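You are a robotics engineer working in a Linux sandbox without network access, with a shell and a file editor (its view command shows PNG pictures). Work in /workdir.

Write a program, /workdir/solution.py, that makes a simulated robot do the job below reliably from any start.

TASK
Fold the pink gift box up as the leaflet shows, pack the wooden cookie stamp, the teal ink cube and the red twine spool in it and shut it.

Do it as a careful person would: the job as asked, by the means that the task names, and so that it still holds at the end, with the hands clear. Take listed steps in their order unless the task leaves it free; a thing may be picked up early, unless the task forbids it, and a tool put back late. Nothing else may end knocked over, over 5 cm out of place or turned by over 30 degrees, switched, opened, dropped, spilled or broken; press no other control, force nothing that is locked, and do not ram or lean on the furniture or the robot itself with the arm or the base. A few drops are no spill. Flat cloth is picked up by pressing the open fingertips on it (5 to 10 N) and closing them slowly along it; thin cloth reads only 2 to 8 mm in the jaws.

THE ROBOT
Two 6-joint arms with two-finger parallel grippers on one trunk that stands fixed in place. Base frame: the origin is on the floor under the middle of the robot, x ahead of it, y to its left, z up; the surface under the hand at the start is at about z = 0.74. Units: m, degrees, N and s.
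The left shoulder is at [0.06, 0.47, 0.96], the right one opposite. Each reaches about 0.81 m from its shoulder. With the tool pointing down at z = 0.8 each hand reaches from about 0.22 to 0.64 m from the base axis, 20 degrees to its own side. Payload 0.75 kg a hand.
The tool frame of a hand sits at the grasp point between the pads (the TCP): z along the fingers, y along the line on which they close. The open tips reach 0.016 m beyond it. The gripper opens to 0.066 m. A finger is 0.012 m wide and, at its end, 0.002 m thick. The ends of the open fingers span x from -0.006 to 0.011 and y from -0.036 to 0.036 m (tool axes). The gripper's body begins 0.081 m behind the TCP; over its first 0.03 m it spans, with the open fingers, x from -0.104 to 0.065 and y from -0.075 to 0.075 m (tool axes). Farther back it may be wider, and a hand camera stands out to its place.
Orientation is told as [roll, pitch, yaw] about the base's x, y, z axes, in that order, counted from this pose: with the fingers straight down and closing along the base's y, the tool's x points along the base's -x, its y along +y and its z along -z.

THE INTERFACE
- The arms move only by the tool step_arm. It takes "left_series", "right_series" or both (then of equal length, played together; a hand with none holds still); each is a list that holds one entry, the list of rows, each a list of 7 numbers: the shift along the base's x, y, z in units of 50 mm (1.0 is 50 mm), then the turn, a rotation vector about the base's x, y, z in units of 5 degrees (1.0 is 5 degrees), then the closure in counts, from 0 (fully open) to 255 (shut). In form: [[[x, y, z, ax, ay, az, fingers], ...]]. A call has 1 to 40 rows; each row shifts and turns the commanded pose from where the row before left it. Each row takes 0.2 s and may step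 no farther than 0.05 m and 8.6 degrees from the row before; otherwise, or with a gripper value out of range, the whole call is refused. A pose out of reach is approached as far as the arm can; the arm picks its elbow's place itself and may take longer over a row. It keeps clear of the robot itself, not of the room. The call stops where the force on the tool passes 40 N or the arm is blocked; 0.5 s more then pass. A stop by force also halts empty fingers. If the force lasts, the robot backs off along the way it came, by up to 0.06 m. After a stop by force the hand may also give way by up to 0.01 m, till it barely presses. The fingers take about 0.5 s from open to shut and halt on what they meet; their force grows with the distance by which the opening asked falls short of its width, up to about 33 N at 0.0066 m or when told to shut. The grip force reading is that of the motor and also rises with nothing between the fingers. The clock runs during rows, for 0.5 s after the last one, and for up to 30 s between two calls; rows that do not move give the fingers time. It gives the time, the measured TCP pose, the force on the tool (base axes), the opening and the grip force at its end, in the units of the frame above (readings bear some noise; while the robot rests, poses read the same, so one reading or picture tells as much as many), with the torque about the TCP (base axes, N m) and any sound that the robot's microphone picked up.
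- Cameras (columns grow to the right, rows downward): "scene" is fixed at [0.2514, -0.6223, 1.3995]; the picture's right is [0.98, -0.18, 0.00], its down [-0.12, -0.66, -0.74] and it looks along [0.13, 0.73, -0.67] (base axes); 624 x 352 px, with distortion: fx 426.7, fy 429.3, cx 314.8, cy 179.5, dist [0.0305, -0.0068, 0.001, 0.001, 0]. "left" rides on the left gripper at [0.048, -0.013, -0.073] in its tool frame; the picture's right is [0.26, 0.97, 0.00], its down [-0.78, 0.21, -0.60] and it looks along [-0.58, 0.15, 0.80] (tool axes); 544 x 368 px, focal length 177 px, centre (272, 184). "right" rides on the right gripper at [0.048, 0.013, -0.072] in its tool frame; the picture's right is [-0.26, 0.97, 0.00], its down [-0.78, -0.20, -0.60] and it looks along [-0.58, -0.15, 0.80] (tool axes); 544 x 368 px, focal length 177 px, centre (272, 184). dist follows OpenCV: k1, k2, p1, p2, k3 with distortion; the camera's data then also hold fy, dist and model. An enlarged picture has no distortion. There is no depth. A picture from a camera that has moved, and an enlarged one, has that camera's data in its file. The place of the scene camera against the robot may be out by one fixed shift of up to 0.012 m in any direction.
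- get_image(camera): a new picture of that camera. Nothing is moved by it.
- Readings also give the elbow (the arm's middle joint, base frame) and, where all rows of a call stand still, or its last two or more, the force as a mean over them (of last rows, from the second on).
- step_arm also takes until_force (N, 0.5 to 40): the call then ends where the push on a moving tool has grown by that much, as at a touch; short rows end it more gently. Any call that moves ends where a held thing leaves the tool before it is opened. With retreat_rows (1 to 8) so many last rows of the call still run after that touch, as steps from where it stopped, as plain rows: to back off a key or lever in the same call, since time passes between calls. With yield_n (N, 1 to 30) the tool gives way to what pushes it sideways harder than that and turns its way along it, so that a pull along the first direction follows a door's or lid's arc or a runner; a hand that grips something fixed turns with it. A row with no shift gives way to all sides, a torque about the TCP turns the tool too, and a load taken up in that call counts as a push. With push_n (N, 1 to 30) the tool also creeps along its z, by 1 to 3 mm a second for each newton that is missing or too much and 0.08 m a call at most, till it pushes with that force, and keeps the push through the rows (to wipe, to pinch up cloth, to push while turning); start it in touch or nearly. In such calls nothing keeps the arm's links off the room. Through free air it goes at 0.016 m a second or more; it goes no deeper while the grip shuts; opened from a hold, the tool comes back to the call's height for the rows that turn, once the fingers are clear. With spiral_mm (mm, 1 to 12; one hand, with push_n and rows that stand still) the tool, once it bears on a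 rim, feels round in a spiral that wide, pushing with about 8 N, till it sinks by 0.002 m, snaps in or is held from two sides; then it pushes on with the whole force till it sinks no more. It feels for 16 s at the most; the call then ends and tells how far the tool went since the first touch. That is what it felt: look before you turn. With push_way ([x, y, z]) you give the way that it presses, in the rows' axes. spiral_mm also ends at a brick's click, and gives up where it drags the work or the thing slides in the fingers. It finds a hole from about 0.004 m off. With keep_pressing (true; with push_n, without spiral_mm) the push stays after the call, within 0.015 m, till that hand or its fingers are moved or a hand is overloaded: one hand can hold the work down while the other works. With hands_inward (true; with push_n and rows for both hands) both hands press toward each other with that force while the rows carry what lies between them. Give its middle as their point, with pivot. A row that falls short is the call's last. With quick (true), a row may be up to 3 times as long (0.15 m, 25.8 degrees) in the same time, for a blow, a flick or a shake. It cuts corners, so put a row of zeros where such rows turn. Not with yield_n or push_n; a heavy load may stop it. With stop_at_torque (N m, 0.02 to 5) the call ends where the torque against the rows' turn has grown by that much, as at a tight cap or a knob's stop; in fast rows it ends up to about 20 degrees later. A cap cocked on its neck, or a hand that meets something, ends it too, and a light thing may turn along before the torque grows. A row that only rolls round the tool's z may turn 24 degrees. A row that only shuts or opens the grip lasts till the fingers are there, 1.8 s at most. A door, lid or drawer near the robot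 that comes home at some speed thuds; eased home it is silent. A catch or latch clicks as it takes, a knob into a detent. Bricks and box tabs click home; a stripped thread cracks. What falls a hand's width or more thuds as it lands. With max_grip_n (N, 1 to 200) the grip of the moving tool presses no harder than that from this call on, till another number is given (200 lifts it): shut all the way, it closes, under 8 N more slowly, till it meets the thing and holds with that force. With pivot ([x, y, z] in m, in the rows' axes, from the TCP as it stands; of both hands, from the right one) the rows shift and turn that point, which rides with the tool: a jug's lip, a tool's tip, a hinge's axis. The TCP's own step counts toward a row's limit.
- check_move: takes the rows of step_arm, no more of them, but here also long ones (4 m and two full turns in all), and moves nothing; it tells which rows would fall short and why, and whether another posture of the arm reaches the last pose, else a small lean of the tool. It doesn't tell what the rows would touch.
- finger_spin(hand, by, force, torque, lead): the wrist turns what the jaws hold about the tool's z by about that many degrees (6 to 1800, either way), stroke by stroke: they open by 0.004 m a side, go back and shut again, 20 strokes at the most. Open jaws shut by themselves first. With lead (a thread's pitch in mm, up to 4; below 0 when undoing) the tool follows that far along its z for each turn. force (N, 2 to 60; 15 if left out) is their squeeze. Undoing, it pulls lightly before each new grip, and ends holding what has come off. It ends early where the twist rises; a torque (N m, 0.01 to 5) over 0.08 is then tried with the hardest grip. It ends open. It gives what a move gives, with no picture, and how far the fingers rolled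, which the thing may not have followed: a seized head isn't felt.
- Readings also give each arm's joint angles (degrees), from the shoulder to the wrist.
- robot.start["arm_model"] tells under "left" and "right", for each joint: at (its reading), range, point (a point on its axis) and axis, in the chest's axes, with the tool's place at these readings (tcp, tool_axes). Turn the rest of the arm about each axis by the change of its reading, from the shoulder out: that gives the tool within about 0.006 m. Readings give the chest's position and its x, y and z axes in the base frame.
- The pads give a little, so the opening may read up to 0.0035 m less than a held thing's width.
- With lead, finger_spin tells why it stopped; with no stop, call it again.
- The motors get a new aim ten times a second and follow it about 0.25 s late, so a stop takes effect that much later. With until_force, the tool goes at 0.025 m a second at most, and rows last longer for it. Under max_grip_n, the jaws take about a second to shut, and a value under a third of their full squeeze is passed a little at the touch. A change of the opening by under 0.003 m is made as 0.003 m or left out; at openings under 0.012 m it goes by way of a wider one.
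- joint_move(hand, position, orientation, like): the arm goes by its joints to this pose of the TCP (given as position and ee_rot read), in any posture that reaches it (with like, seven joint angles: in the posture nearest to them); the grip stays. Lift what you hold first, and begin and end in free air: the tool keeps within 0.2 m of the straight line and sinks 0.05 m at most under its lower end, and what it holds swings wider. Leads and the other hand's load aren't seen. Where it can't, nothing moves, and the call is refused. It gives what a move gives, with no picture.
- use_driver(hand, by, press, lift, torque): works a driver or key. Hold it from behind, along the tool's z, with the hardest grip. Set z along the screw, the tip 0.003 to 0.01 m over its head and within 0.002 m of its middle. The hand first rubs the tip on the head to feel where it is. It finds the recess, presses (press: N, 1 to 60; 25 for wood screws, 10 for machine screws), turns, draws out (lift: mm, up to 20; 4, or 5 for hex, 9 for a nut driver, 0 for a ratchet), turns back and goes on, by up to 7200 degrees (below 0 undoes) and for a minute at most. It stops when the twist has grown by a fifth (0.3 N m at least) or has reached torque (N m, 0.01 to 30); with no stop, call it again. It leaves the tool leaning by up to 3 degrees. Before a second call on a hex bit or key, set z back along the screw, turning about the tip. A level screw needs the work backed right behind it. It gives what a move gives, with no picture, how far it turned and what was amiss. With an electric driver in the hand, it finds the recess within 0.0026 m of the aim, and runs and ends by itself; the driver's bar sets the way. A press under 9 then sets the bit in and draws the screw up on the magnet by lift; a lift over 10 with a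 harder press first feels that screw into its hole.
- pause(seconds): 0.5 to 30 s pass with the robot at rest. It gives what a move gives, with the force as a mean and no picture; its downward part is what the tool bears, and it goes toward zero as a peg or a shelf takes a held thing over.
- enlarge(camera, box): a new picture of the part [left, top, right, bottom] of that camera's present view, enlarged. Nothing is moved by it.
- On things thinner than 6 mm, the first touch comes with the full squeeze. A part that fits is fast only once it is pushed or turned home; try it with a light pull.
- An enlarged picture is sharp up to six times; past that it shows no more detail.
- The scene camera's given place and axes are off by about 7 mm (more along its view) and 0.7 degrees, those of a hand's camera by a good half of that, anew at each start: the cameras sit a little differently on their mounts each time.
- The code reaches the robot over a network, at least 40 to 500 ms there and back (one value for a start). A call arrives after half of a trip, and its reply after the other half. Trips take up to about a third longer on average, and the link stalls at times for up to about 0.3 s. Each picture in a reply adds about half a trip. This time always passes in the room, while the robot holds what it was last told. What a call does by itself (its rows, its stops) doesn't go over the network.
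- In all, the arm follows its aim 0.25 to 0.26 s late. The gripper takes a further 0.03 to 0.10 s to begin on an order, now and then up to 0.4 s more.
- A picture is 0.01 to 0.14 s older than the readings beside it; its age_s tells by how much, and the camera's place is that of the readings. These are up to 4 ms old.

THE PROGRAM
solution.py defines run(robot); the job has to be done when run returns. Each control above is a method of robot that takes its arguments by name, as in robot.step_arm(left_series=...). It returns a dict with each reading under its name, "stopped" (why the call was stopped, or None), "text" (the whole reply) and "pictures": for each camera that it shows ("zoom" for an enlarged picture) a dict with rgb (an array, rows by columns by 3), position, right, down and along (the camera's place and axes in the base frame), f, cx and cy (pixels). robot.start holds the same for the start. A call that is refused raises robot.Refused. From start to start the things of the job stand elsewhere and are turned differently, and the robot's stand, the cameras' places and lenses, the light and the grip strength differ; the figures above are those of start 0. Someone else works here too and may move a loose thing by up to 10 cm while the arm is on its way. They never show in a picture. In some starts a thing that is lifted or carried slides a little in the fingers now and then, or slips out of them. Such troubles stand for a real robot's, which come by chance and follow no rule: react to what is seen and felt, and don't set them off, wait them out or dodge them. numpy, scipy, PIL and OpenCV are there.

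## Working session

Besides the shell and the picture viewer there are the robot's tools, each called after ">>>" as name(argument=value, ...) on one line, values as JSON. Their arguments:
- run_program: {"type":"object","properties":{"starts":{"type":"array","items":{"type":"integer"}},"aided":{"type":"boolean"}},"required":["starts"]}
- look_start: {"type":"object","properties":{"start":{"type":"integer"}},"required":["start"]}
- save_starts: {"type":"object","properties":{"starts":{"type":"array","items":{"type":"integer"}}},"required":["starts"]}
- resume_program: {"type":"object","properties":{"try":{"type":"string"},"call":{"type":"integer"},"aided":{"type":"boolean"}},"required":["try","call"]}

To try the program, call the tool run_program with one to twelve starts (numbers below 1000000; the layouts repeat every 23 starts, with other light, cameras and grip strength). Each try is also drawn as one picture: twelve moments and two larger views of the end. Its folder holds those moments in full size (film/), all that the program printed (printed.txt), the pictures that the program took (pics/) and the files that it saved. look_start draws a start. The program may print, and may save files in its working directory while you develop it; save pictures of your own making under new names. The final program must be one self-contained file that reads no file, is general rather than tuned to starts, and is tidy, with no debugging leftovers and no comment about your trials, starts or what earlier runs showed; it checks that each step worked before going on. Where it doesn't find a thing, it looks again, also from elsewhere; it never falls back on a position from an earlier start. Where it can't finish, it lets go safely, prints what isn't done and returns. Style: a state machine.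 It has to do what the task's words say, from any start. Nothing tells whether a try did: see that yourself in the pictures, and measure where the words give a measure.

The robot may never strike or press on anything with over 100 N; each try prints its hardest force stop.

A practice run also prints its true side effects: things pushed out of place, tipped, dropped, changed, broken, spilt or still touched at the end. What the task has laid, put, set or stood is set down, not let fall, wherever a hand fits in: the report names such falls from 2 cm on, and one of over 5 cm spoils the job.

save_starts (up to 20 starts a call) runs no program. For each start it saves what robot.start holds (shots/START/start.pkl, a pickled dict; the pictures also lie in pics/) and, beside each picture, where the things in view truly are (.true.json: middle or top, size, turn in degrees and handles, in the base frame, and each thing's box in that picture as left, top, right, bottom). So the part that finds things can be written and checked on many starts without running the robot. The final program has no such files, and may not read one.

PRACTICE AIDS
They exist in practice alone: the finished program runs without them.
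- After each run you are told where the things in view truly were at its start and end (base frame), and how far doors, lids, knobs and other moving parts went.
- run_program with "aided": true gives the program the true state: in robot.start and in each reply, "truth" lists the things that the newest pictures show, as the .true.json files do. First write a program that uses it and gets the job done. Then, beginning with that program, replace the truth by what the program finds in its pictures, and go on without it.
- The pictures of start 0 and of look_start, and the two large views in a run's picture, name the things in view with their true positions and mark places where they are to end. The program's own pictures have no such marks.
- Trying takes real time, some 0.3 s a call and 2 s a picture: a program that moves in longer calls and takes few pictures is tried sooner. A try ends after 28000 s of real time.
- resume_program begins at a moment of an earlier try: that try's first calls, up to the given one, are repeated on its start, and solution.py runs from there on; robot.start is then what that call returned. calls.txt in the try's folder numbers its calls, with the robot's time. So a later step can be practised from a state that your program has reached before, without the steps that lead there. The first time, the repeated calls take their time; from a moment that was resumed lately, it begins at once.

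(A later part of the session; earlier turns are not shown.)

>>> run_program(starts=[7], aided=true)

```text
start 7: the program ran to its end; ended at 1 s after 10 calls; force stops 0; side effects: none; picture: runs/003_start7/film.png
truly, at the start (base frame, m): pink gift box middle [0.352, 0.222, 0.741], turned -101.0 degrees; wooden cookie stamp middle [0.494, -0.067, 0.753], turned 164.0 degrees; pink gift box inside top [0.356, 0.221, 0.743], turned -101.0 degrees; teal ink cube middle [0.473, -0.139, 0.753], turned 164.0 degrees; red twine spool middle [0.452, -0.211, 0.753], turned 164.0 degrees; pink gift box right inner wall middle [0.314, 0.032, 0.741], turned to 0.0 degrees (shut 90.0, open 0.0); narrow kit tray middle [0.473, -0.139, 0.745], turned 164.0 degrees; pink gift box right wall top middle [0.32, 0.066, 0.741], turned to 0.0 degrees (shut 90.0, open 0.0); pink gift box right outer wall middle [0.327, 0.1, 0.741], turned to -0.0 degrees (shut 90.0, open 0.0); pink gift box right back ear middle [0.417, 0.091, 0.741], turned to 0.0 degrees (shut 90.0, open 0.0); pink gift box right front ear middle [0.242, 0.126, 0.741], turned to -0.0 degrees (shut 90.0, open 0.0); pink gift box front wall middle [0.264, 0.24, 0.741], turned to 0.0 degrees (shut 90.0, open 0.0); pink gift box right lid wing middle [0.508, 0.083, 0.741], turned to 0.0 degrees (shut 90.0, open 0.0); pink gift box back wall middle [0.441, 0.204, 0.741], turned to -0.0 degrees (shut 90.0, open 0.0); pink gift box left outer wall middle [0.377, 0.345, 0.741], turned to -0.0 degrees (shut 90.0, open 0.0); pink gift box left front ear middle [0.288, 0.354, 0.741], turned to -0.0 degrees (shut 90.0, open 0.0)
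truly, at the end (base frame, m): pink gift box middle [0.352, 0.222, 0.741], turned -101.0 degrees; wooden cookie stamp middle [0.494, -0.067, 0.753], turned 164.0 degrees; pink gift box inside top [0.356, 0.221, 0.743], turned -101.0 degrees; teal ink cube middle [0.473, -0.139, 0.753], turned 164.0 degrees; red twine spool middle [0.452, -0.211, 0.753], turned 164.0 degrees; pink gift box right inner wall middle [0.314, 0.032, 0.741], turned to 0.0 degrees (shut 90.0, open 0.0); narrow kit tray middle [0.473, -0.139, 0.745], turned 164.0 degrees; pink gift box right wall top middle [0.32, 0.066, 0.741], turned to 0.0 degrees (shut 90.0, open 0.0); pink gift box right outer wall middle [0.327, 0.1, 0.741], turned to -0.0 degrees (shut 90.0, open 0.0); pink gift box right back ear middle [0.417, 0.091, 0.741], turned to 0.0 degrees (shut 90.0, open 0.0); pink gift box right front ear middle [0.242, 0.126, 0.741], turned to -0.0 degrees (shut 90.0, open 0.0); pink gift box front wall middle [0.264, 0.24, 0.741], turned to 0.0 degrees (shut 90.0, open 0.0); pink gift box right lid wing middle [0.508, 0.083, 0.741], turned to 0.0 degrees (shut 90.0, open 0.0); pink gift box back wall middle [0.441, 0.204, 0.741], turned to -0.0 degrees (shut 90.0, open 0.0); pink gift box left outer wall middle [0.377, 0.345, 0.741], turned to -0.0 degrees (shut 90.0, open 0.0); pink gift box left front ear middle [0.288, 0.354, 0.741], turned to -0.0 degrees (shut 90.0, open 0.0)
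truly, parts that move: pink gift box right inner wall turns from 90 (shut) to 0 (open) degrees: 0 at the start, 0 to 0 on the way, 0 at the end; pink gift box right wall top turns from 90 (shut) to 0 (open) degrees: 0 at the start, 0 to 0 on the way, 0 at the end; pink gift box right outer wall turns from 90 (shut) to 0 (open) degrees: -0 at the start, -0 to -0 on the way, -0 at the end; pink gift box right back ear turns from 90 (shut) to 0 (open) degrees: 0 at the start, 0 to 0 on the way, 0 at the end; pink gift box right front ear turns from 90 (shut) to 0 (open) degrees: -0 at the start, -0 to -0 on the way, -0 at the end; pink gift box front wall turns from 90 (shut) to 0 (open) degrees: 0 at the start, 0 to 0 on the way, 0 at the end; pink gift box right lid wing turns from 90 (shut) to 0 (open) degrees: 0 at the start, 0 to 0 on the way, 0 at the end; pink gift box back wall turns from 90 (shut) to 0 (open) degrees: -0 at the start, -0 to -0 on the way, -0 at the end
nk gift box right inner wall", "centre": [0.314, 0.032, 0.741], "handles": [[0.309, 0.009, 0.741]], "moves": "turns", "axis": [-0.98, 0.2, 0.0], "pivot": [0.32, 0.062, 0.741], "now": 0.0, "shut_open": [90.0, 0.0]}, {"name": "narrow kit tray", "centre": [0.473, -0.139, 0.745], "size": [0.1, 0.25, 0.01], "yaw": 164.0, "tilt": 0, "foot_top_z": [0.74, 0.75]}, {"name": "pink gift box right wall top", "centre": [0.32, 0.066, 0.741], "moves": "turns", "axis": [-0.98, 0.2, 0.0], "pivot": [0.321, 0.069, 0.741], "now": 0.0, "shut_open": [90.0, 0.0]}, {"name": "pink gift box right outer wall", "centre": [0.327, 0.1, 0.741], "moves": "turns", "axis": [-0.98, 0.2, 0.0], "pivot": [0.334, 0.131, 0.741], "now": -0.0, "shut_open": [90.0, 0.0]}, {"name": "pink gift box right back ear", "centre": [0.417, 0.091, 0.741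], "handles": [[0.409, 0.071, 0.741]], "moves": "turns", "axis": [-0.98, 0.2, 0.0], "pivot": [0.424, 0.116, 0.741], "now": 0.0, "shut_open": [90.0, 0.0]}, {"name": "pink gift box right front ear", "centre": [0.242, 0.126, 0.741], "handles": [[0.242, 0.105, 0.741]], "moves": "turns", "axis": [-0.98, 0.2, 0.0], "pivot": [0.245, 0.152, 0.741], "now": -0.0, "shut_open": [90.0, 0.0]}, {"name": "pink gift box front wall", "centre": [0.264, 0.24, 0.741], "moves": "turns", "axis": [0.2, 0.98, 0.0], "pivot": [0.295, 0.234, 0.741], "now": 0.0, "shut_open": [90.0, 0.0]}, {"name": "pink gift box right lid wing", "centre": [0.508, 0.083, 0.741], "handles": [[0.515, 0.058, 0.741]], "moves": "turns", "axis": [-0.98, 0.2, 0.0], "pivot": [0.51, 0.106, 0.741], "now": 0.0, "shut_open": [90.0, 0.0]}, {"name": "pink gift box back wall", "centre": [0.441, 0.204, 0.741], "moves": "turns", "axis": [-0.2, -0.98, 0.0], "pivot": [0.41, 0.21, 0.741], "now": -0.0, "shut_open": [90.0, 0.0]}, {"name": "pink gift box left outer wall", "centre": [0.377, 0.345, 0.741], "moves": "turns", "axis": [0.98, -0.2, 0.0], "pivot": [0.371, 0.314, 0.741], "now": -0.0, "shut_open": [90.0, 0.0]}, {"name": "pink gift box left front ear", "centre": [0.288, 0.354, 0.741], "handles": [[0.296, 0.373, 0.741]], "moves": "turns", "axis": [0.98, -0.2, 0.0], "pivot": [0.281, 0.328, 0.741], "now": -0.0, "shut_open": [90.0, 0.0]}]
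6.41 times; it has an f, cx and cy of its own
{'position': array([0.3019, 0.8225, 1.326 ]), 'right': array([-0.9874, -0.1584,  0.    ]), 'down': array([-0.0954,  0.5945, -0.7984]), 'along': array([ 0.1264, -0.7883, -0.6021]), 'f': 2362.2, 'cx': 342.6, 'cy': 410.4, 'age_s': 0.087} (350, 624, 3)
```

```bash
cd /workdir; ls -R runs/003_start7; cat runs/003_start7/calls.txt; head -c 600 runs/003_start7/printed.txt; python3 -c "
import cv2,glob,numpy as np
fs=sorted(glob.glob('runs/003_start7/pics/*zoom*.png'))
ims=[cv2.imread(f) for f in fs]
print([i.shape for i in ims])
def pad(i):
    o=np.zeros((624,624,3),np.uint8); o[:i.shape[0],:i.shape[1]]=i[:624,:624]; return o
ims=[pad(i) for i in ims]
cv2.imwrite('tmp/a.png',np.vstack([np.hstack(ims[1:3]),np.hstack(ims[3:5])]))
cv2.imwrite('tmp/b.png',np.vstack([np.hstack(ims[5:7]),np.hstack(ims[7:9])]))
"
```

```text
runs/003_start7:
calls.txt
film
film.png
pics
printed.txt
solution.py

runs/003_start7/film:
00_0s.png
01_0s.png
02_0s.png
03_0s.png
04_0s.png
05_0s.png
06_1s.png
07_1s.png
08_1s.png
09_1s.png
10_1s.png
11_1s.png

runs/003_start7/pics:
000_left.json
000_left.png
000_right.json
000_right.png
000_scene.json
000_scene.png
001_zoom.json
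001_zoom.png
002_zoom.json
002_zoom.png
003_zoom.json
003_zoom.png
004_zoom.json
004_zoom.png
005_zoom.json
005_zoom.png
006_zoom.json
006_zoom.png
007_zoom.json
007_zoom.png
008_zoom.json
008_zoom.png
009_zoom.json
009_zoom.png
010_zoom.json
010_zoom.png
1 0.1 s enlarge
2 0.2 s enlarge
3 0.3 s enlarge
4 0.4 s enlarge
5 0.5 s enlarge
6 0.6 s enlarge
7 0.8 s enlarge
8 0.8 s enlarge
9 1.0 s enlarge
10 1.1 s enlarge
['Refused', 'start']
[{"name": "pink gift box", "centre": [0.352, 0.222, 0.741], "size": [0.186, 0.118, 0.003], "yaw": -101.0, "tilt": 0, "foot_top_z": [0.74, 0.743]}, {"name": "wooden cookie stamp", "centre": [0.494, -0.067, 0.753], "size": [0.04, 0.04, 0.019], "yaw": 164.0, "tilt": 0, "foot_top_z": [0.744, 0.763]}, {"name": "pink gift box inside", "top": [0.356, 0.221, 0.743], "size": [0.142, 0.091], "yaw": -101.0}, {"name": "teal ink cube", "centre": [0.473, -0.139, 0.753], "size": [0.034, 0.034, 0.018], "yaw": 164.0, "tilt": 0, "foot_top_z": [0.744, 0.762]}, {"name": "red twine spool", "ce[(350, 624, 3), (350, 624, 3), (350, 624, 3), (350, 624, 3), (350, 624, 3), (350, 624, 3), (350, 624, 3), (350, 624, 3), (350, 624, 3), (350, 624, 3)]
```

View /workdir/tmp/a.png

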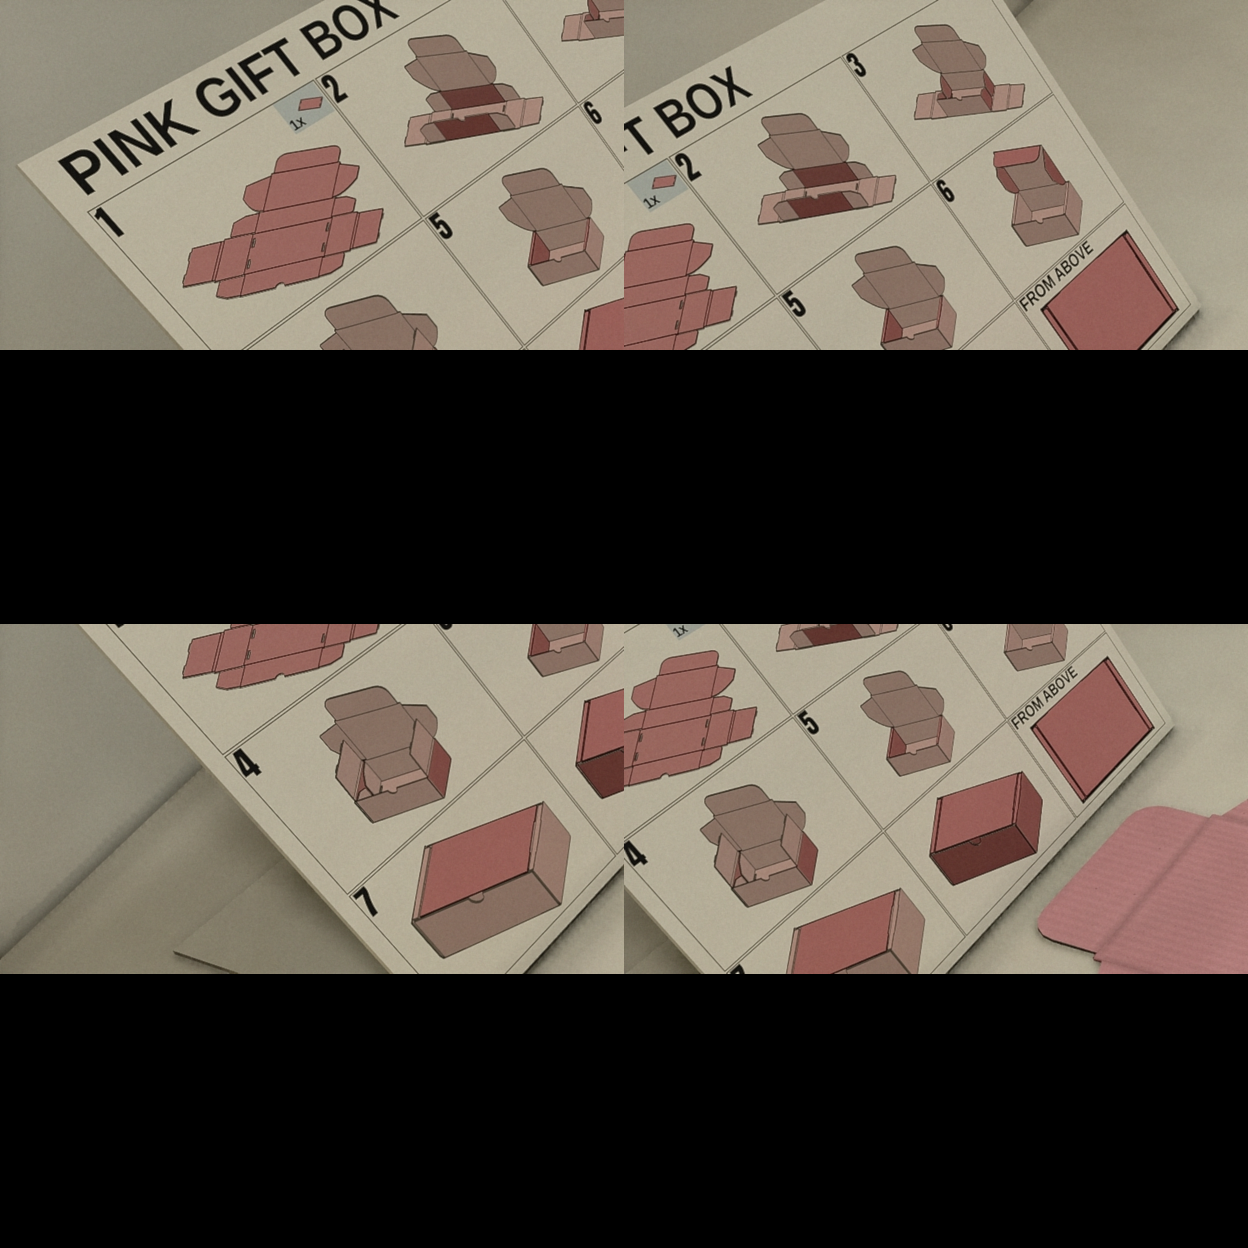

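View /workdir/tmp/b.png

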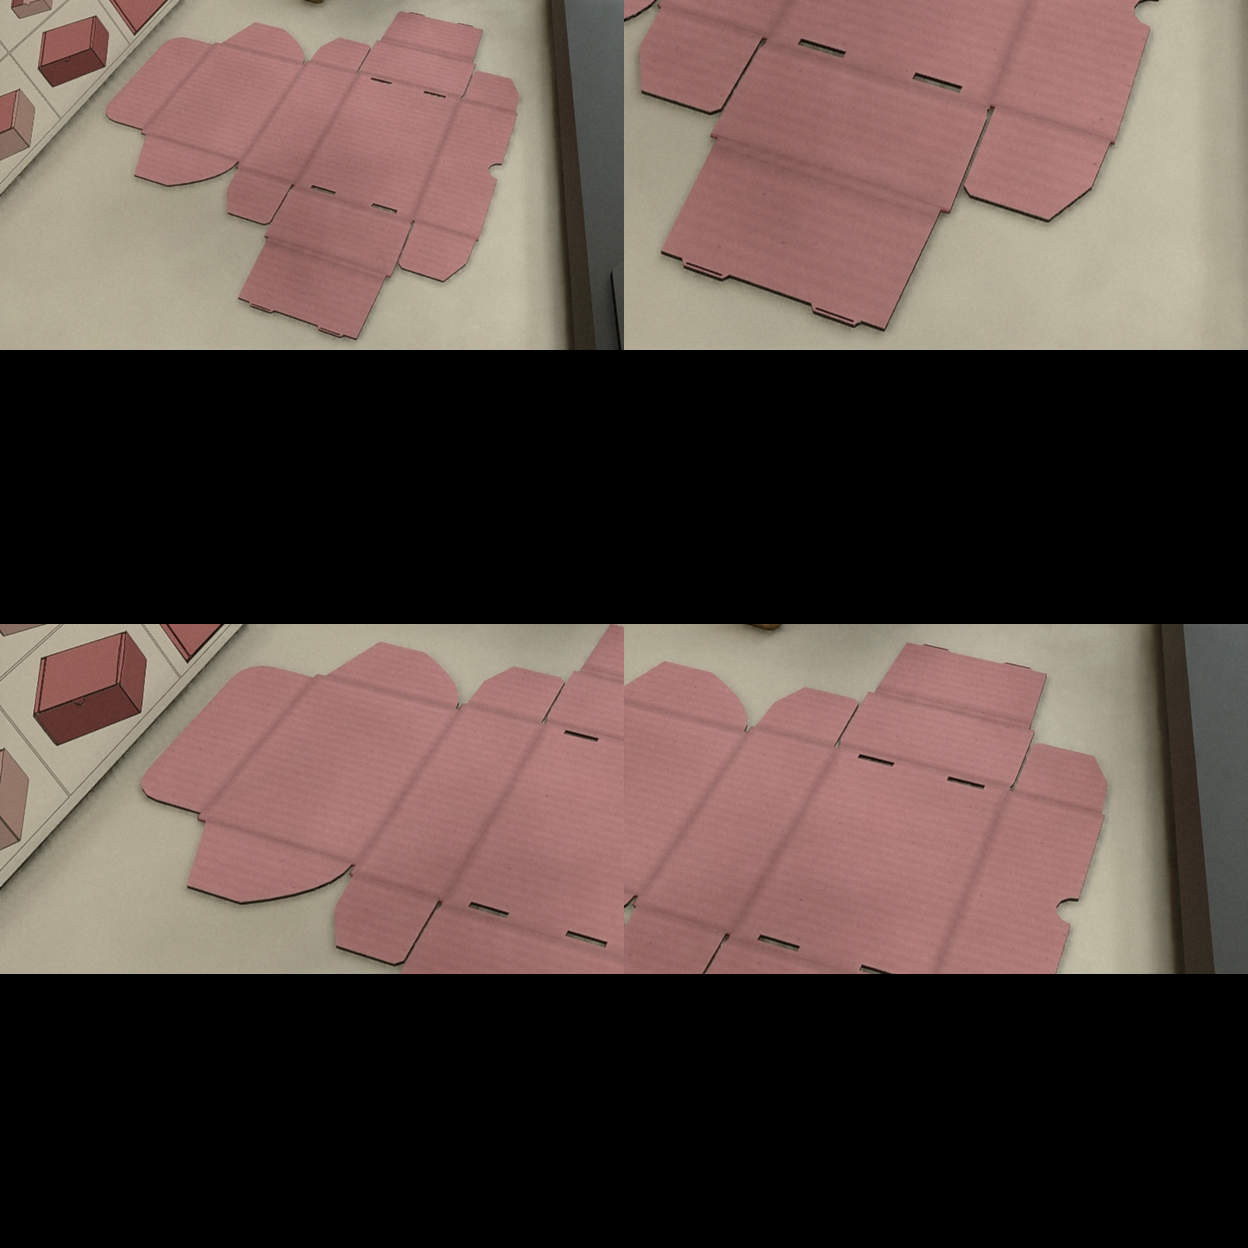

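```bash
cd /workdir; python3 -c "
import json,numpy as np,collections
acc=collections.defaultdict(list)
for s in range(20):
    T={}
    for c in ['scene','left','right']:
        for t in json.load(open(f'shots/{s}/pics/000_{c}.true.json'))['things']: T[t['name']]=t
    b=T['pink gift box']; c=np.array(b['centre']); a=np.radians(b['yaw']+90)
    R=np.array([[np.cos(a),-np.sin(a),0],[np.sin(a),np.cos(a),0],[0,0,1]])
    for n,t in T.items():
        if n.startswith('pink gift box '):
            for k in ('centre','pivot','top'):
                if k in t: acc[n,k].append(R.T@(np.array(t[k])-c)*1000)
            if 'axis' in t: acc[n,'axis'].append(R.T@np.array(t['axis']))
            for h in t.get('handles',[]): acc[n,'handle'].append(R.T@(np.array(h)-c)*1000)
            if 'shut_open' in t: acc[n,'so'].append(t['shut_open'])
for k in sorted(acc):
    if k[1] not in('so',): print(k[0][14:],k[1],np.round(np.mean(acc[k],0),1),len(acc[k]))
print(set(tuple(x) for k in acc if k[1]=='so' for x in acc[k]))
"
python3 -c "import mujoco" ; python3 -c "import matplotlib"; python3 -c "import scipy,cv2,numpy;print(scipy.__version__,cv2.__version__,numpy.__version__)"; which gcc g++ cc
```

```text
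back wall axis [-0. -1.  0.] 20
back wall centre [90.6  0.   0. ] 20
back wall pivot [59.  -0.1  0. ] 20
front wall axis [0. 1. 0.] 17
front wall centre [-90.3   0.1   0. ] 17
front wall pivot [-58.9   0.1   0. ] 17
inside top [3.9 0.  2. ] 20
left back ear axis [1. 0. 0.] 11
left back ear centre [ 88.9 116.2   0. ] 11
left back ear handle [ 85.  136.9   0. ] 11
left back ear pivot [91.2 89.8  0. ] 11
left front ear axis [1. 0. 0.] 15
left front ear centre [-89.1 116.3   0. ] 15
left front ear handle [-85.2 137.    0. ] 15
left front ear pivot [-91.3  90.1   0. ] 15
left inner wall axis [1. 0. 0.] 6
left inner wall centre [ -0.2 194.1   0. ] 6
left inner wall handle [ -0.  217.3   0. ] 6
left inner wall pivot [-1.000e-01  1.631e+02  0.000e+00] 6
left lid wing axis [1. 0. 0.] 5
left lid wing centre [180.  105.8   0. ] 5
left lid wing handle [192.  128.5   0. ] 5
left lid wing pivot [177.6  82.3   0. ] 5
left outer wall axis [1. 0. 0.] 18
left outer wall centre [ -0. 125.   0.] 18
left outer wall pivot [ 0.1 93.4  0. ] 18
left wall top axis [1. 0. 0.] 13
left wall top centre [ -0.2 159.9   0. ] 13
left wall top pivot [ -0.2 156.5   0. ] 13
lid axis [-0. -1.  0.] 8
lid centre [ 1.793e+02 -1.000e-01  0.000e+00] 8
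lid pivot [121.8   0.2   0. ] 8
right back ear axis [-1.  0.  0.] 18
right back ear centre [  89.1 -116.2    0. ] 18
right back ear handle [  85.1 -137.     0. ] 18
right back ear pivot [ 91.1 -90.    0. ] 18
right front ear axis [-1.  0.  0.] 17
right front ear centre [ -89.2 -116.     0. ] 17
right front ear handle [ -85.4 -136.8    0. ] 17
right front ear pivot [-91.4 -89.9   0. ] 17
right inner wall axis [-1.  0.  0.] 13
right inner wall centre [  -0.2 -194.1    0. ] 13
right inner wall handle [  -0.3 -217.5    0. ] 13
right inner wall pivot [  -0.3 -163.     0. ] 13
right lid wing axis [-1.  0.  0.] 7
right lid wing centre [ 179.9 -106.1    0. ] 7
right lid wing handle [ 191.9 -128.8    0. ] 7
right lid wing pivot [177.6 -82.6   0. ] 7
right outer wall axis [-1.  0.  0.] 20
right outer wall centre [-1.000e-01 -1.249e+02  0.000e+00] 20
right outer wall pivot [ -0.  -93.3   0. ] 20
right wall top axis [-1.  0.  0.] 17
right wall top centre [  -0.2 -159.8    0. ] 17
right wall top pivot [  -0.2 -156.3    0. ] 17
tuck flap axis [-0. -1.  0.] 1
tuck flap centre [265.5  -1.1   0. ] 1
tuck flap handle [285.2  -1.1   0. ] 1
tuck flap pivot [236.9  -1.5   0. ] 1
{(90.0, 0.0)}
1.16.1 4.12.0 2.3.5Traceback (most recent call last):
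  File "<string>", line 1, in <module>
    import matplotlib
ModuleNotFoundError: No module named 'matplotlib'
which: no gcc in (/usr/local/sbin:/usr/local/bin:/usr/sbin:/usr/bin:/sbin:/bin)
which: no g++ in (/usr/local/sbin:/usr/local/bin:/usr/sbin:/usr/bin:/sbin:/bin)
which: no cc in (/usr/local/sbin:/usr/local/bin:/usr/sbin:/usr/bin:/sbin:/bin)
```

View /workdir/runs/003_start7/film.png

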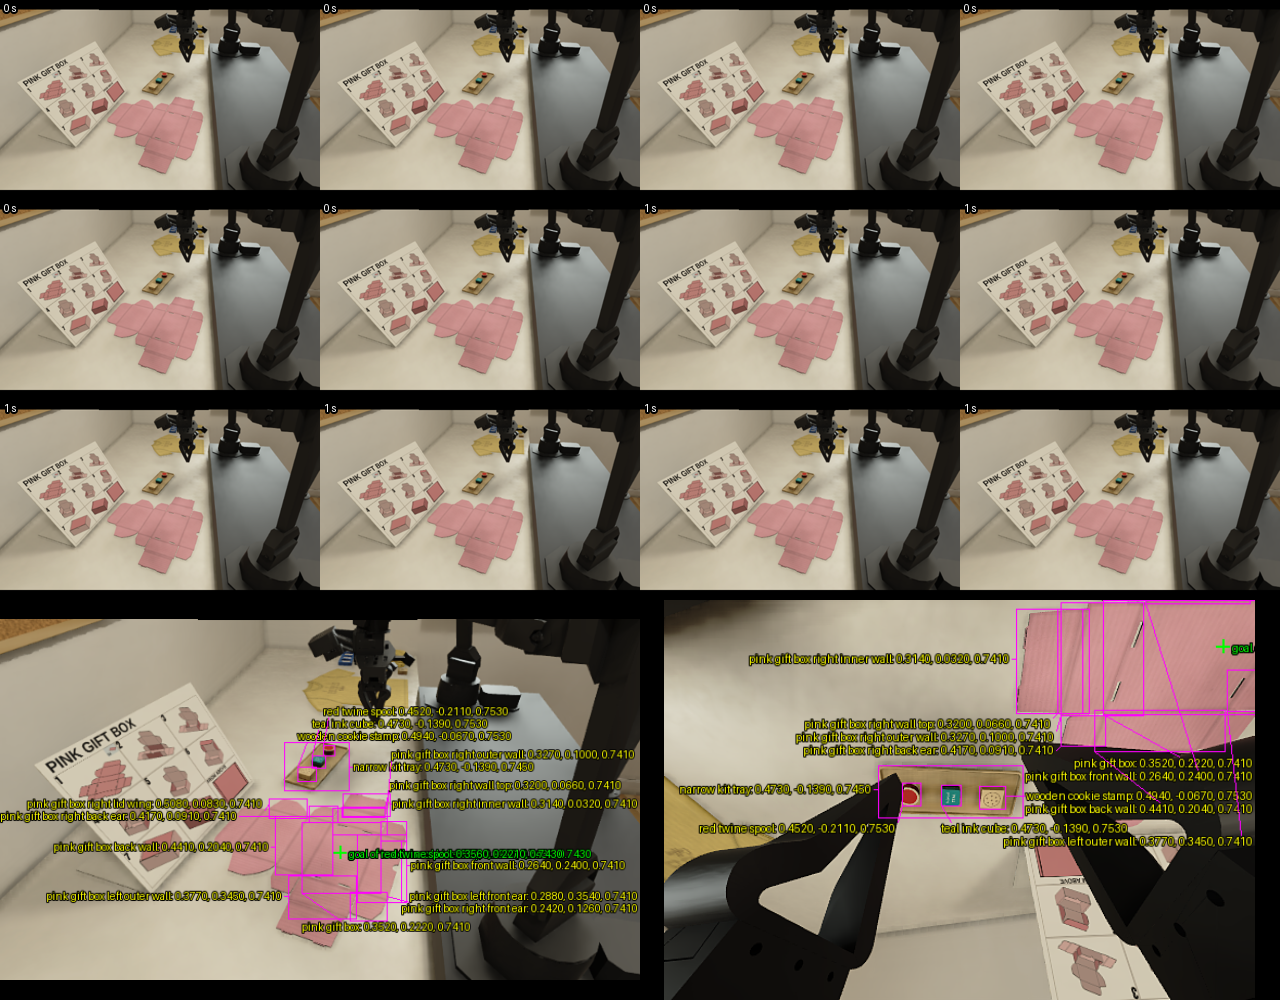

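```bash
cd /workdir; python3 -c "
import importlib
for m in ['mujoco','numba','skimage','sklearn','torch','trimesh','shapely','sympy']:
    try:
        x=importlib.import_module(m); print(m,getattr(x,'__version__',None))
    except Exception as e: print(m,'no',type(e).__name__)
"
```

```text
mujoco 3.10.0
numba no ModuleNotFoundError
skimage no ModuleNotFoundError
sklearn no ModuleNotFoundError
torch no ModuleNotFoundError
trimesh no ModuleNotFoundError
shapely no ModuleNotFoundError
sympy no ModuleNotFoundError
```

```bash
cd /workdir
cat > solution.py <<'E'
import numpy as np, json, time, os, pickle
def show(tag,r):
    print(tag, r['t'], r['left_position'], r['left_ee_rot'], r['left_ft_force'], r['left_finger_gap'], r['stopped'], list(r['pictures'].keys()), round(time.time()-T0,1))
def run(robot):
    global T0
    T0=time.time()
    print(os.getcwd(), os.listdir('.'))
    show('start',robot.start)
    Z=[0,0,0,0,0,0,0]
    for i in range(3):
        r=robot.step_arm(left_series=[[Z]]); show('zero',r)
    print(r['text'])
    for i in range(3):
        r=robot.step_arm(left_series=[[[0,0,-0.5,0,0,0,0]]*2]); show('down50',r)
    r=robot.pause(seconds=1); show('pause',r)
    for i in range(6):
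        r=robot.step_arm(left_series=[[[0.04,0,0,0,0,0,0]]]); show('x+2',r)
    for i in range(6):
        r=robot.step_arm(left_series=[[[-0.04,0,0,0,0,0,0]]]); show('x-2',r)
    for i in range(6):
        r=robot.step_arm(left_series=[[[0,0,0.04,0,0,0,0]]]); show('z+2',r)
    for i in range(6):
        r=robot.step_arm(left_series=[[[0,0,-0.04,0,0,0,0]]]); show('z-2',r)
    r=robot.step_arm(left_series=[[[0,0,0,0,0,0,255]]*40]); show('40 rows',r)
    r=robot.get_image(camera='left'); print(r.keys(), r['text'], time.time()-T0)
    r=robot.check_move(left_series=[[[4,0,0,0,0,0,0],[4,0,0,0,0,0,0]]]); print(r, time.time()-T0)
    r=robot.enlarge(camera='left',box=[200,80,340,180]); print(r['text'], time.time()-T0)
E
```

```text
(no output)
```

>>> run_program(starts=[7])

```text
start 7: the program ran to its end; ended at 35 s after 35 calls; force stops 0; side effects: none; picture: runs/004_start7/film.png
truly, at the start (base frame, m): pink gift box middle [0.352, 0.222, 0.741], turned -101.0 degrees; wooden cookie stamp middle [0.494, -0.067, 0.753], turned 164.0 degrees; pink gift box inside top [0.356, 0.221, 0.743], turned -101.0 degrees; teal ink cube middle [0.473, -0.139, 0.753], turned 164.0 degrees; red twine spool middle [0.452, -0.211, 0.753], turned 164.0 degrees; pink gift box right inner wall middle [0.314, 0.032, 0.741], turned to 0.0 degrees (shut 90.0, open 0.0); narrow kit tray middle [0.473, -0.139, 0.745], turned 164.0 degrees; pink gift box right wall top middle [0.32, 0.066, 0.741], turned to 0.0 degrees (shut 90.0, open 0.0); pink gift box right outer wall middle [0.327, 0.1, 0.741], turned to -0.0 degrees (shut 90.0, open 0.0); pink gift box right back ear middle [0.417, 0.091, 0.741], turned to 0.0 degrees (shut 90.0, open 0.0); pink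 gift box right front ear middle [0.242, 0.126, 0.741], turned to -0.0 degrees (shut 90.0, open 0.0); pink gift box front wall middle [0.264, 0.24, 0.741], turned to 0.0 degrees (shut 90.0, open 0.0); pink gift box right lid wing middle [0.508, 0.083, 0.741], turned to 0.0 degrees (shut 90.0, open 0.0); pink gift box back wall middle [0.441, 0.204, 0.741], turned to -0.0 degrees (shut 90.0, open 0.0); pink gift box left outer wall middle [0.377, 0.345, 0.741], turned to -0.0 degrees (shut 90.0, open 0.0); pink gift box left front ear middle [0.288, 0.354, 0.741], turned to -0.0 degrees (shut 90.0, open 0.0)
truly, at the end (base frame, m): pink gift box middle [0.352, 0.222, 0.741], turned -101.0 degrees; wooden cookie stamp middle [0.494, -0.067, 0.753], turned 164.0 degrees; pink gift box inside top [0.356, 0.221, 0.743], turned -101.0 degrees; teal ink cube middle [0.473, -0.139, 0.753], turned 164.0 degrees; red twine spool middle [0.452, -0.211, 0.753], turned 164.0 degrees; pink gift box right outer wall middle [0.327, 0.1, 0.741], turned to -0.0 degrees (shut 90.0, open 0.0); pink gift box right front ear middle [0.242, 0.126, 0.741], turned to -0.0 degrees (shut 90.0, open 0.0); pink gift box front wall middle [0.264, 0.24, 0.741], turned to 0.0 degrees (shut 90.0, open 0.0); pink gift box right wall top middle [0.32, 0.066, 0.741], turned to 0.0 degrees (shut 90.0, open 0.0); pink gift box right back ear middle [0.417, 0.091, 0.741], turned to 0.0 degrees (shut 90.0, open 0.0); pink gift box right inner wall middle [0.314, 0.032, 0.741], turned to 0.0 degrees (shut 90.0, open 0.0); pink gift box back wall middle [0.441, 0.204, 0.741], turned to -0.0 degrees (shut 90.0, open 0.0); pink gift box left outer wall middle [0.377, 0.345, 0.741], turned to -0.0 degrees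 (shut 90.0, open 0.0); pink gift box left front ear middle [0.288, 0.354, 0.741], turned to -0.0 degrees (shut 90.0, open 0.0); pink gift box right lid wing middle [0.508, 0.083, 0.741], turned to 0.0 degrees (shut 90.0, open 0.0); narrow kit tray middle [0.473, -0.139, 0.745], turned 164.0 degrees
truly, parts that move: pink gift box right inner wall turns from 90 (shut) to 0 (open) degrees: 0 at the start, 0 to 0 on the way, 0 at the end; pink gift box right wall top turns from 90 (shut) to 0 (open) degrees: 0 at the start, 0 to 0 on the way, 0 at the end; pink gift box right outer wall turns from 90 (shut) to 0 (open) degrees: -0 at the start, -0 to -0 on the way, -0 at the end; pink gift box right back ear turns from 90 (shut) to 0 (open) degrees: 0 at the start, 0 to 0 on the way, 0 at the end; pink gift box right front ear turns from 90 (shut) to 0 (open) degrees: -0 at the start, -0 to -0 on the way, -0 at the end; pink gift box front wall turns from 90 (shut) to 0 (open) degrees: 0 at the start, 0 to 0 on the way, 0 at the end; pink gift box right lid wing turns from 90 (shut) to 0 (open) degrees: 0 at the start, 0 to 0 on the way, 0 at the end; pink gift box back wall turns from 90 (shut) to 0 (open) degrees: -0 at the start, -0 to -0 on the way, -0 at the end
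.1616, 0.9084] [1.0, 0.9, -0.2] [-6.2, 5.6, -0.9] 0.0659 None [] 7.1
x+2 10.1 [0.3187, 0.162, 0.908] [1.0, 0.9, -0.2] [-5.8, 4.8, -0.6] 0.0659 None [] 7.8
x+2 11.0 [0.3209, 0.1625, 0.9078] [1.0, 1.0, -0.2] [-4.9, 6.2, 0.6] 0.0659 None [] 8.6
x+2 11.8 [0.323, 0.1616, 0.9079] [1.0, 1.0, -0.2] [-5.9, 6.4, -0.3] 0.0659 None [] 9.5
x-2 12.6 [0.3231, 0.1616, 0.908] [1.0, 1.0, -0.2] [-4.0, 3.9, 0.7] 0.0659 None [] 10.1
x-2 13.4 [0.3234, 0.1613, 0.908] [0.9, 0.9, -0.2] [0.6, -2.4, 1.1] 0.0659 None [] 10.7
x-2 14.2 [0.3231, 0.1615, 0.9074] [0.9, 0.9, -0.2] [4.1, -3.9, 0.6] 0.0659 None [] 11.3
x-2 14.9 [0.3213, 0.1626, 0.9055] [1.1, 1.1, -0.1] [5.6, -4.8, 0.1] 0.0659 None [] 12.0
x-2 15.7 [0.3196, 0.1628, 0.9044] [1.3, 1.2, -0.1] [6.6, -6.0, -1.0] 0.0659 None [] 12.6
x-2 16.5 [0.3178, 0.1627, 0.9039] [1.3, 1.2, -0.1] [6.8, -6.4, -1.1] 0.0659 None [] 13.2
z+2 17.3 [0.3174, 0.1631, 0.9042] [1.4, 1.3, -0.1] [3.7, -4.4, -3.3] 0.0659 None [] 14.1
z+2 18.0 [0.3163, 0.1641, 0.9061] [1.5, 1.4, 0.0] [3.7, -3.1, -3.1] 0.0659 None [] 14.8
z+2 18.8 [0.3156, 0.1648, 0.907] [1.7, 1.6, 0.0] [2.9, -1.5, -4.0] 0.0659 None [] 15.4
z+2 19.6 [0.3149, 0.1654, 0.9082] [1.8, 1.7, 0.0] [1.4, -0.3, -3.6] 0.0659 None [] 16.0
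z+2 20.4 [0.3142, 0.1657, 0.9098] [1.9, 1.7, -0.1] [0.9, 0.2, -5.5] 0.0659 None [] 16.7
z+2 21.2 [0.314, 0.1654, 0.9115] [1.9, 1.7, 0.0] [1.6, 0.1, -4.1] 0.0659 None [] 17.3
z-2 21.9 [0.3142, 0.1647, 0.9123] [1.7, 1.6, -0.1] [1.2, 0.0, -3.4] 0.0659 None [] 17.9
z-2 22.7 [0.3151, 0.1637, 0.9124] [1.4, 1.3, -0.1] [2.0, -1.5, -1.4] 0.0659 None [] 18.8
z-2 23.5 [0.3157, 0.1629, 0.9124] [1.2, 1.2, -0.1] [0.6, 0.5, 0.0] 0.0659 None [] 19.4
z-2 24.3 [0.3165, 0.162, 0.9125] [0.9, 0.9, -0.1] [1.7, -0.3, 0.6] 0.0659 None [] 20.0
z-2 25.1 [0.3172, 0.1611, 0.9122] [0.7, 0.7, -0.1] [2.7, -2.1, 1.7] 0.0659 None [] 20.7
z-2 25.8 [0.3171, 0.1609, 0.9108] [0.5, 0.6, -0.1] [2.3, -1.4, 2.0] 0.0659 None [] 21.4
40 rows 34.8 [0.3166, 0.1615, 0.9102] [0.7, 0.6, 0.0] [0.9, 1.2, 1.7] 0.0 None [] 27.8
dict_keys(['stopped', 'text', 'taken', 'pictures']) taken 28.395113706588745
{'stopped': None, 'text': 'left hand would fall short: row 2 (row 2: the arm is stretched; short by 0.16 m and 0.0 degrees; no clear posture reaches the last pose from here)', 'left hand would fall short': 'row 2 (row 2: the arm is stretched; short by 0.16 m and 0.0 degrees; no clear posture reaches the last pose from here)', 'pictures': {}} 28.58113956451416
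3.68 times; it has an f, cx and cy of its own 28.91119909286499
```

```bash
cd /workdir; d=$(ls -d runs/* | tail -1); echo $d; cat $d/printed.txt; ls $d/pics | wc -l
```

```text
runs/004_start7
/workdir/runs/004_start7 ['.link', 'solution.py', 'printed.txt', 'pics']
start 0.0 [0.3161, 0.1595, 1.0574] [0.9, 0.8, -0.1] [-0.5, 0.4, -0.2] 0.0659 None ['scene', 'right', 'left'] 0.0
zero 0.8 [0.3159, 0.1596, 1.0574] [1.0, 0.9, -0.1] [-2.1, 2.5, -1.5] 0.0659 None [] 0.6
zero 1.6 [0.3159, 0.1596, 1.0575] [1.0, 0.9, -0.1] [-1.8, 2.9, -1.9] 0.0659 None [] 1.2
zero 2.3 [0.3159, 0.1596, 1.0575] [1.0, 0.9, -0.1] [-1.3, 2.8, -2.1] 0.0659 None [] 1.8
t: 2.3
left_position: [0.3159, 0.1596, 1.0575]
left_ee_rot: [1.0, 0.9, -0.1]
left_ft_force: [-1.3, 2.8, -2.1]
left_mean force: [-2.21, 2.56, -1.37]
left_wrist_torque: [-0.04, -0.09, -0.02]
left_finger_gap: 0.0659
left_gripper_force: 0.0
left_joint angles: [50.4, 9.3, 0.0, 78.7, 0.1, 93.4, 50.3]
left_elbow: [0.128, 0.3871, 1.2459]
right_position: [0.3387, -0.0968, 0.9706]
right_ee_rot: [-0.9, 0.7, 0.4]
right_ft_force: [-1.5, -2.7, -0.6]
right_mean force: [-1.93, -2.42, -0.64]
right_wrist_torque: [0.04, -0.01, -0.01]
right_finger_gap: 0.0659
right_gripper_force: 0.1
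right_joint angles: [53.3, 23.1, 0.0, 74.9, 0.1, 83.2, 52.8]
right_elbow: [0.1631, -0.3321, 1.212]
left joints allow a turn about the tool's z of: [220.0, -120.0]
chest position: [-0.0, -0.0001, 0.96]
chest axes: [[1.0, 0.0, 0.0], [0.0, 1.0, 0.0], [0.0, 0.0, 1.0]]
down50 3.3 [0.3162, 0.159, 1.0138] [0.5, 0.5, -0.1] [1.0, -0.5, 1.9] 0.0659 None [] 2.6
down50 4.4 [0.316, 0.159, 0.9633] [0.4, 0.5, -0.1] [1.1, -0.9, 4.2] 0.0659 None [] 3.3
down50 5.4 [0.3152, 0.1599, 0.9138] [0.4, 0.4, -0.1] [0.4, -0.5, 3.4] 0.0659 None [] 4.1
pause 6.9 [0.3152, 0.1603, 0.9123] [0.4, 0.5, -0.1] [-0.7, 0.5, 2.4] 0.0659 None [] 5.5
x+2 7.7 [0.3146, 0.1606, 0.9103] [0.7, 0.7, -0.1] [-3.0, 3.4, 1.6] 0.0659 None [] 6.0
x+2 8.5 [0.3152, 0.161, 0.9093] [0.8, 0.8, -0.2] [-3.9, 3.6, 0.1] 0.0659 None [] 6.6
x+2 9.3 [0.3164, 0.1616, 0.9084] [1.0, 0.9, -0.2] [-6.2, 5.6, -0.9] 0.0659 None [] 7.1
x+2 10.1 [0.3187, 0.162, 0.908] [1.0, 0.9, -0.2] [-5.8, 4.8, -0.6] 0.0659 None [] 7.8
x+2 11.0 [0.3209, 0.1625, 0.9078] [1.0, 1.0, -0.2] [-4.9, 6.2, 0.6] 0.0659 None [] 8.6
x+2 11.8 [0.323, 0.1616, 0.9079] [1.0, 1.0, -0.2] [-5.9, 6.4, -0.3] 0.0659 None [] 9.5
x-2 12.6 [0.3231, 0.1616, 0.908] [1.0, 1.0, -0.2] [-4.0, 3.9, 0.7] 0.0659 None [] 10.1
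x-2 13.4 [0.3234, 0.1613, 0.908] [0.9, 0.9, -0.2] [0.6, -2.4, 1.1] 0.0659 None [] 10.7
x-2 14.2 [0.3231, 0.1615, 0.9074] [0.9, 0.9, -0.2] [4.1, -3.9, 0.6] 0.0659 None [] 11.3
x-2 14.9 [0.3213, 0.1626, 0.9055] [1.1, 1.1, -0.1] [5.6, -4.8, 0.1] 0.0659 None [] 12.0
x-2 15.7 [0.3196, 0.1628, 0.9044] [1.3, 1.2, -0.1] [6.6, -6.0, -1.0] 0.0659 None [] 12.6
x-2 16.5 [0.3178, 0.1627, 0.9039] [1.3, 1.2, -0.1] [6.8, -6.4, -1.1] 0.0659 None [] 13.2
z+2 17.3 [0.3174, 0.1631, 0.9042] [1.4, 1.3, -0.1] [3.7, -4.4, -3.3] 0.0659 None [] 14.1
z+2 18.0 [0.3163, 0.1641, 0.9061] [1.5, 1.4, 0.0] [3.7, -3.1, -3.1] 0.0659 None [] 14.8
z+2 18.8 [0.3156, 0.1648, 0.907] [1.7, 1.6, 0.0] [2.9, -1.5, -4.0] 0.0659 None [] 15.4
z+2 19.6 [0.3149, 0.1654, 0.9082] [1.8, 1.7, 0.0] [1.4, -0.3, -3.6] 0.0659 None [] 16.0
z+2 20.4 [0.3142, 0.1657, 0.9098] [1.9, 1.7, -0.1] [0.9, 0.2, -5.5] 0.0659 None [] 16.7
z+2 21.2 [0.314, 0.1654, 0.9115] [1.9, 1.7, 0.0] [1.6, 0.1, -4.1] 0.0659 None [] 17.3
z-2 21.9 [0.3142, 0.1647, 0.9123] [1.7, 1.6, -0.1] [1.2, 0.0, -3.4] 0.0659 None [] 17.9
z-2 22.7 [0.3151, 0.1637, 0.9124] [1.4, 1.3, -0.1] [2.0, -1.5, -1.4] 0.0659 None [] 18.8
z-2 23.5 [0.3157, 0.1629, 0.9124] [1.2, 1.2, -0.1] [0.6, 0.5, 0.0] 0.0659 None [] 19.4
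z-2 24.3 [0.3165, 0.162, 0.9125] [0.9, 0.9, -0.1] [1.7, -0.3, 0.6] 0.0659 None [] 20.0
z-2 25.1 [0.3172, 0.1611, 0.9122] [0.7, 0.7, -0.1] [2.7, -2.1, 1.7] 0.0659 None [] 20.7
z-2 25.8 [0.3171, 0.1609, 0.9108] [0.5, 0.6, -0.1] [2.3, -1.4, 2.0] 0.0659 None [] 21.4
40 rows 34.8 [0.3166, 0.1615, 0.9102] [0.7, 0.6, 0.0] [0.9, 1.2, 1.7] 0.0 None [] 27.8
dict_keys(['stopped', 'text', 'taken', 'pictures']) taken 28.395113706588745
{'stopped': None, 'text': 'left hand would fall short: row 2 (row 2: the arm is stretched; short by 0.16 m and 0.0 degrees; no clear posture reaches the last pose from here)', 'left hand would fall short': 'row 2 (row 2: the arm is stretched; short by 0.16 m and 0.0 degrees; no clear posture reaches the last pose from here)', 'pictures': {}} 28.58113956451416
3.68 times; it has an f, cx and cy of its own 28.91119909286499
10
```

```bash
cd /workdir; cat > tmp/rect.py <<'E'
import cv2,json,numpy as np
def load(p):
    c=json.load(open(p+'.json')); c['rgb']=cv2.imread(p+'.png'); return c
def proj(c,P):
    d=P-np.array(c['position']); z=d@np.array(c['along'])
    return np.stack([c['cx']+c['f']*(d@np.array(c['right']))/z, c['cy']+c.get('fy',c['f'])*(d@np.array(c['down']))/z],-1)
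c0=np.array([0.352,0.222,0.743]); a=np.radians(-11.3)
R=np.array([[np.cos(a),-np.sin(a),0],[np.sin(a),np.cos(a),0],[0,0,1]])
S=2.5
xs=np.arange(-150,320,1/S); ys=np.arange(260,-260,-1/S)
X,Y=np.meshgrid(xs,ys); P=np.stack([X,Y,0*X],-1)/1000@R.T+c0
out=np.zeros(X.shape+(3,),np.uint8)
for k in (6,8,9,7):
    c=load(f'runs/003_start7/pics/{k:03d}_zoom'); uv=proj(c,P).astype(np.float32)-0.5
    im=cv2.remap(c['rgb'],uv[...,0],uv[...,1],cv2.INTER_CUBIC)
    m=(uv[...,0]>1)&(uv[...,0]<622)&(uv[...,1]>1)&(uv[...,1]<348)
    out[m]=im[m]
for x in range(-150,320,50):
    cv2.line(out,(int((x+150)*S),0),(int((x+150)*S),15),(0,0,0),1); cv2.putText(out,str(x),(int((x+150)*S),28),0,.4,(0,0,0))
for y in range(-250,260,50):
    cv2.line(out,(0,int((260-y)*S)),(15,int((260-y)*S)),(0,0,0),1); cv2.putText(out,str(y),(16,int((260-y)*S)),0,.4,(0,0,0))
cv2.imwrite('tmp/a.png',out)
E
python3 tmp/rect.py
```

```text
(no output)
```

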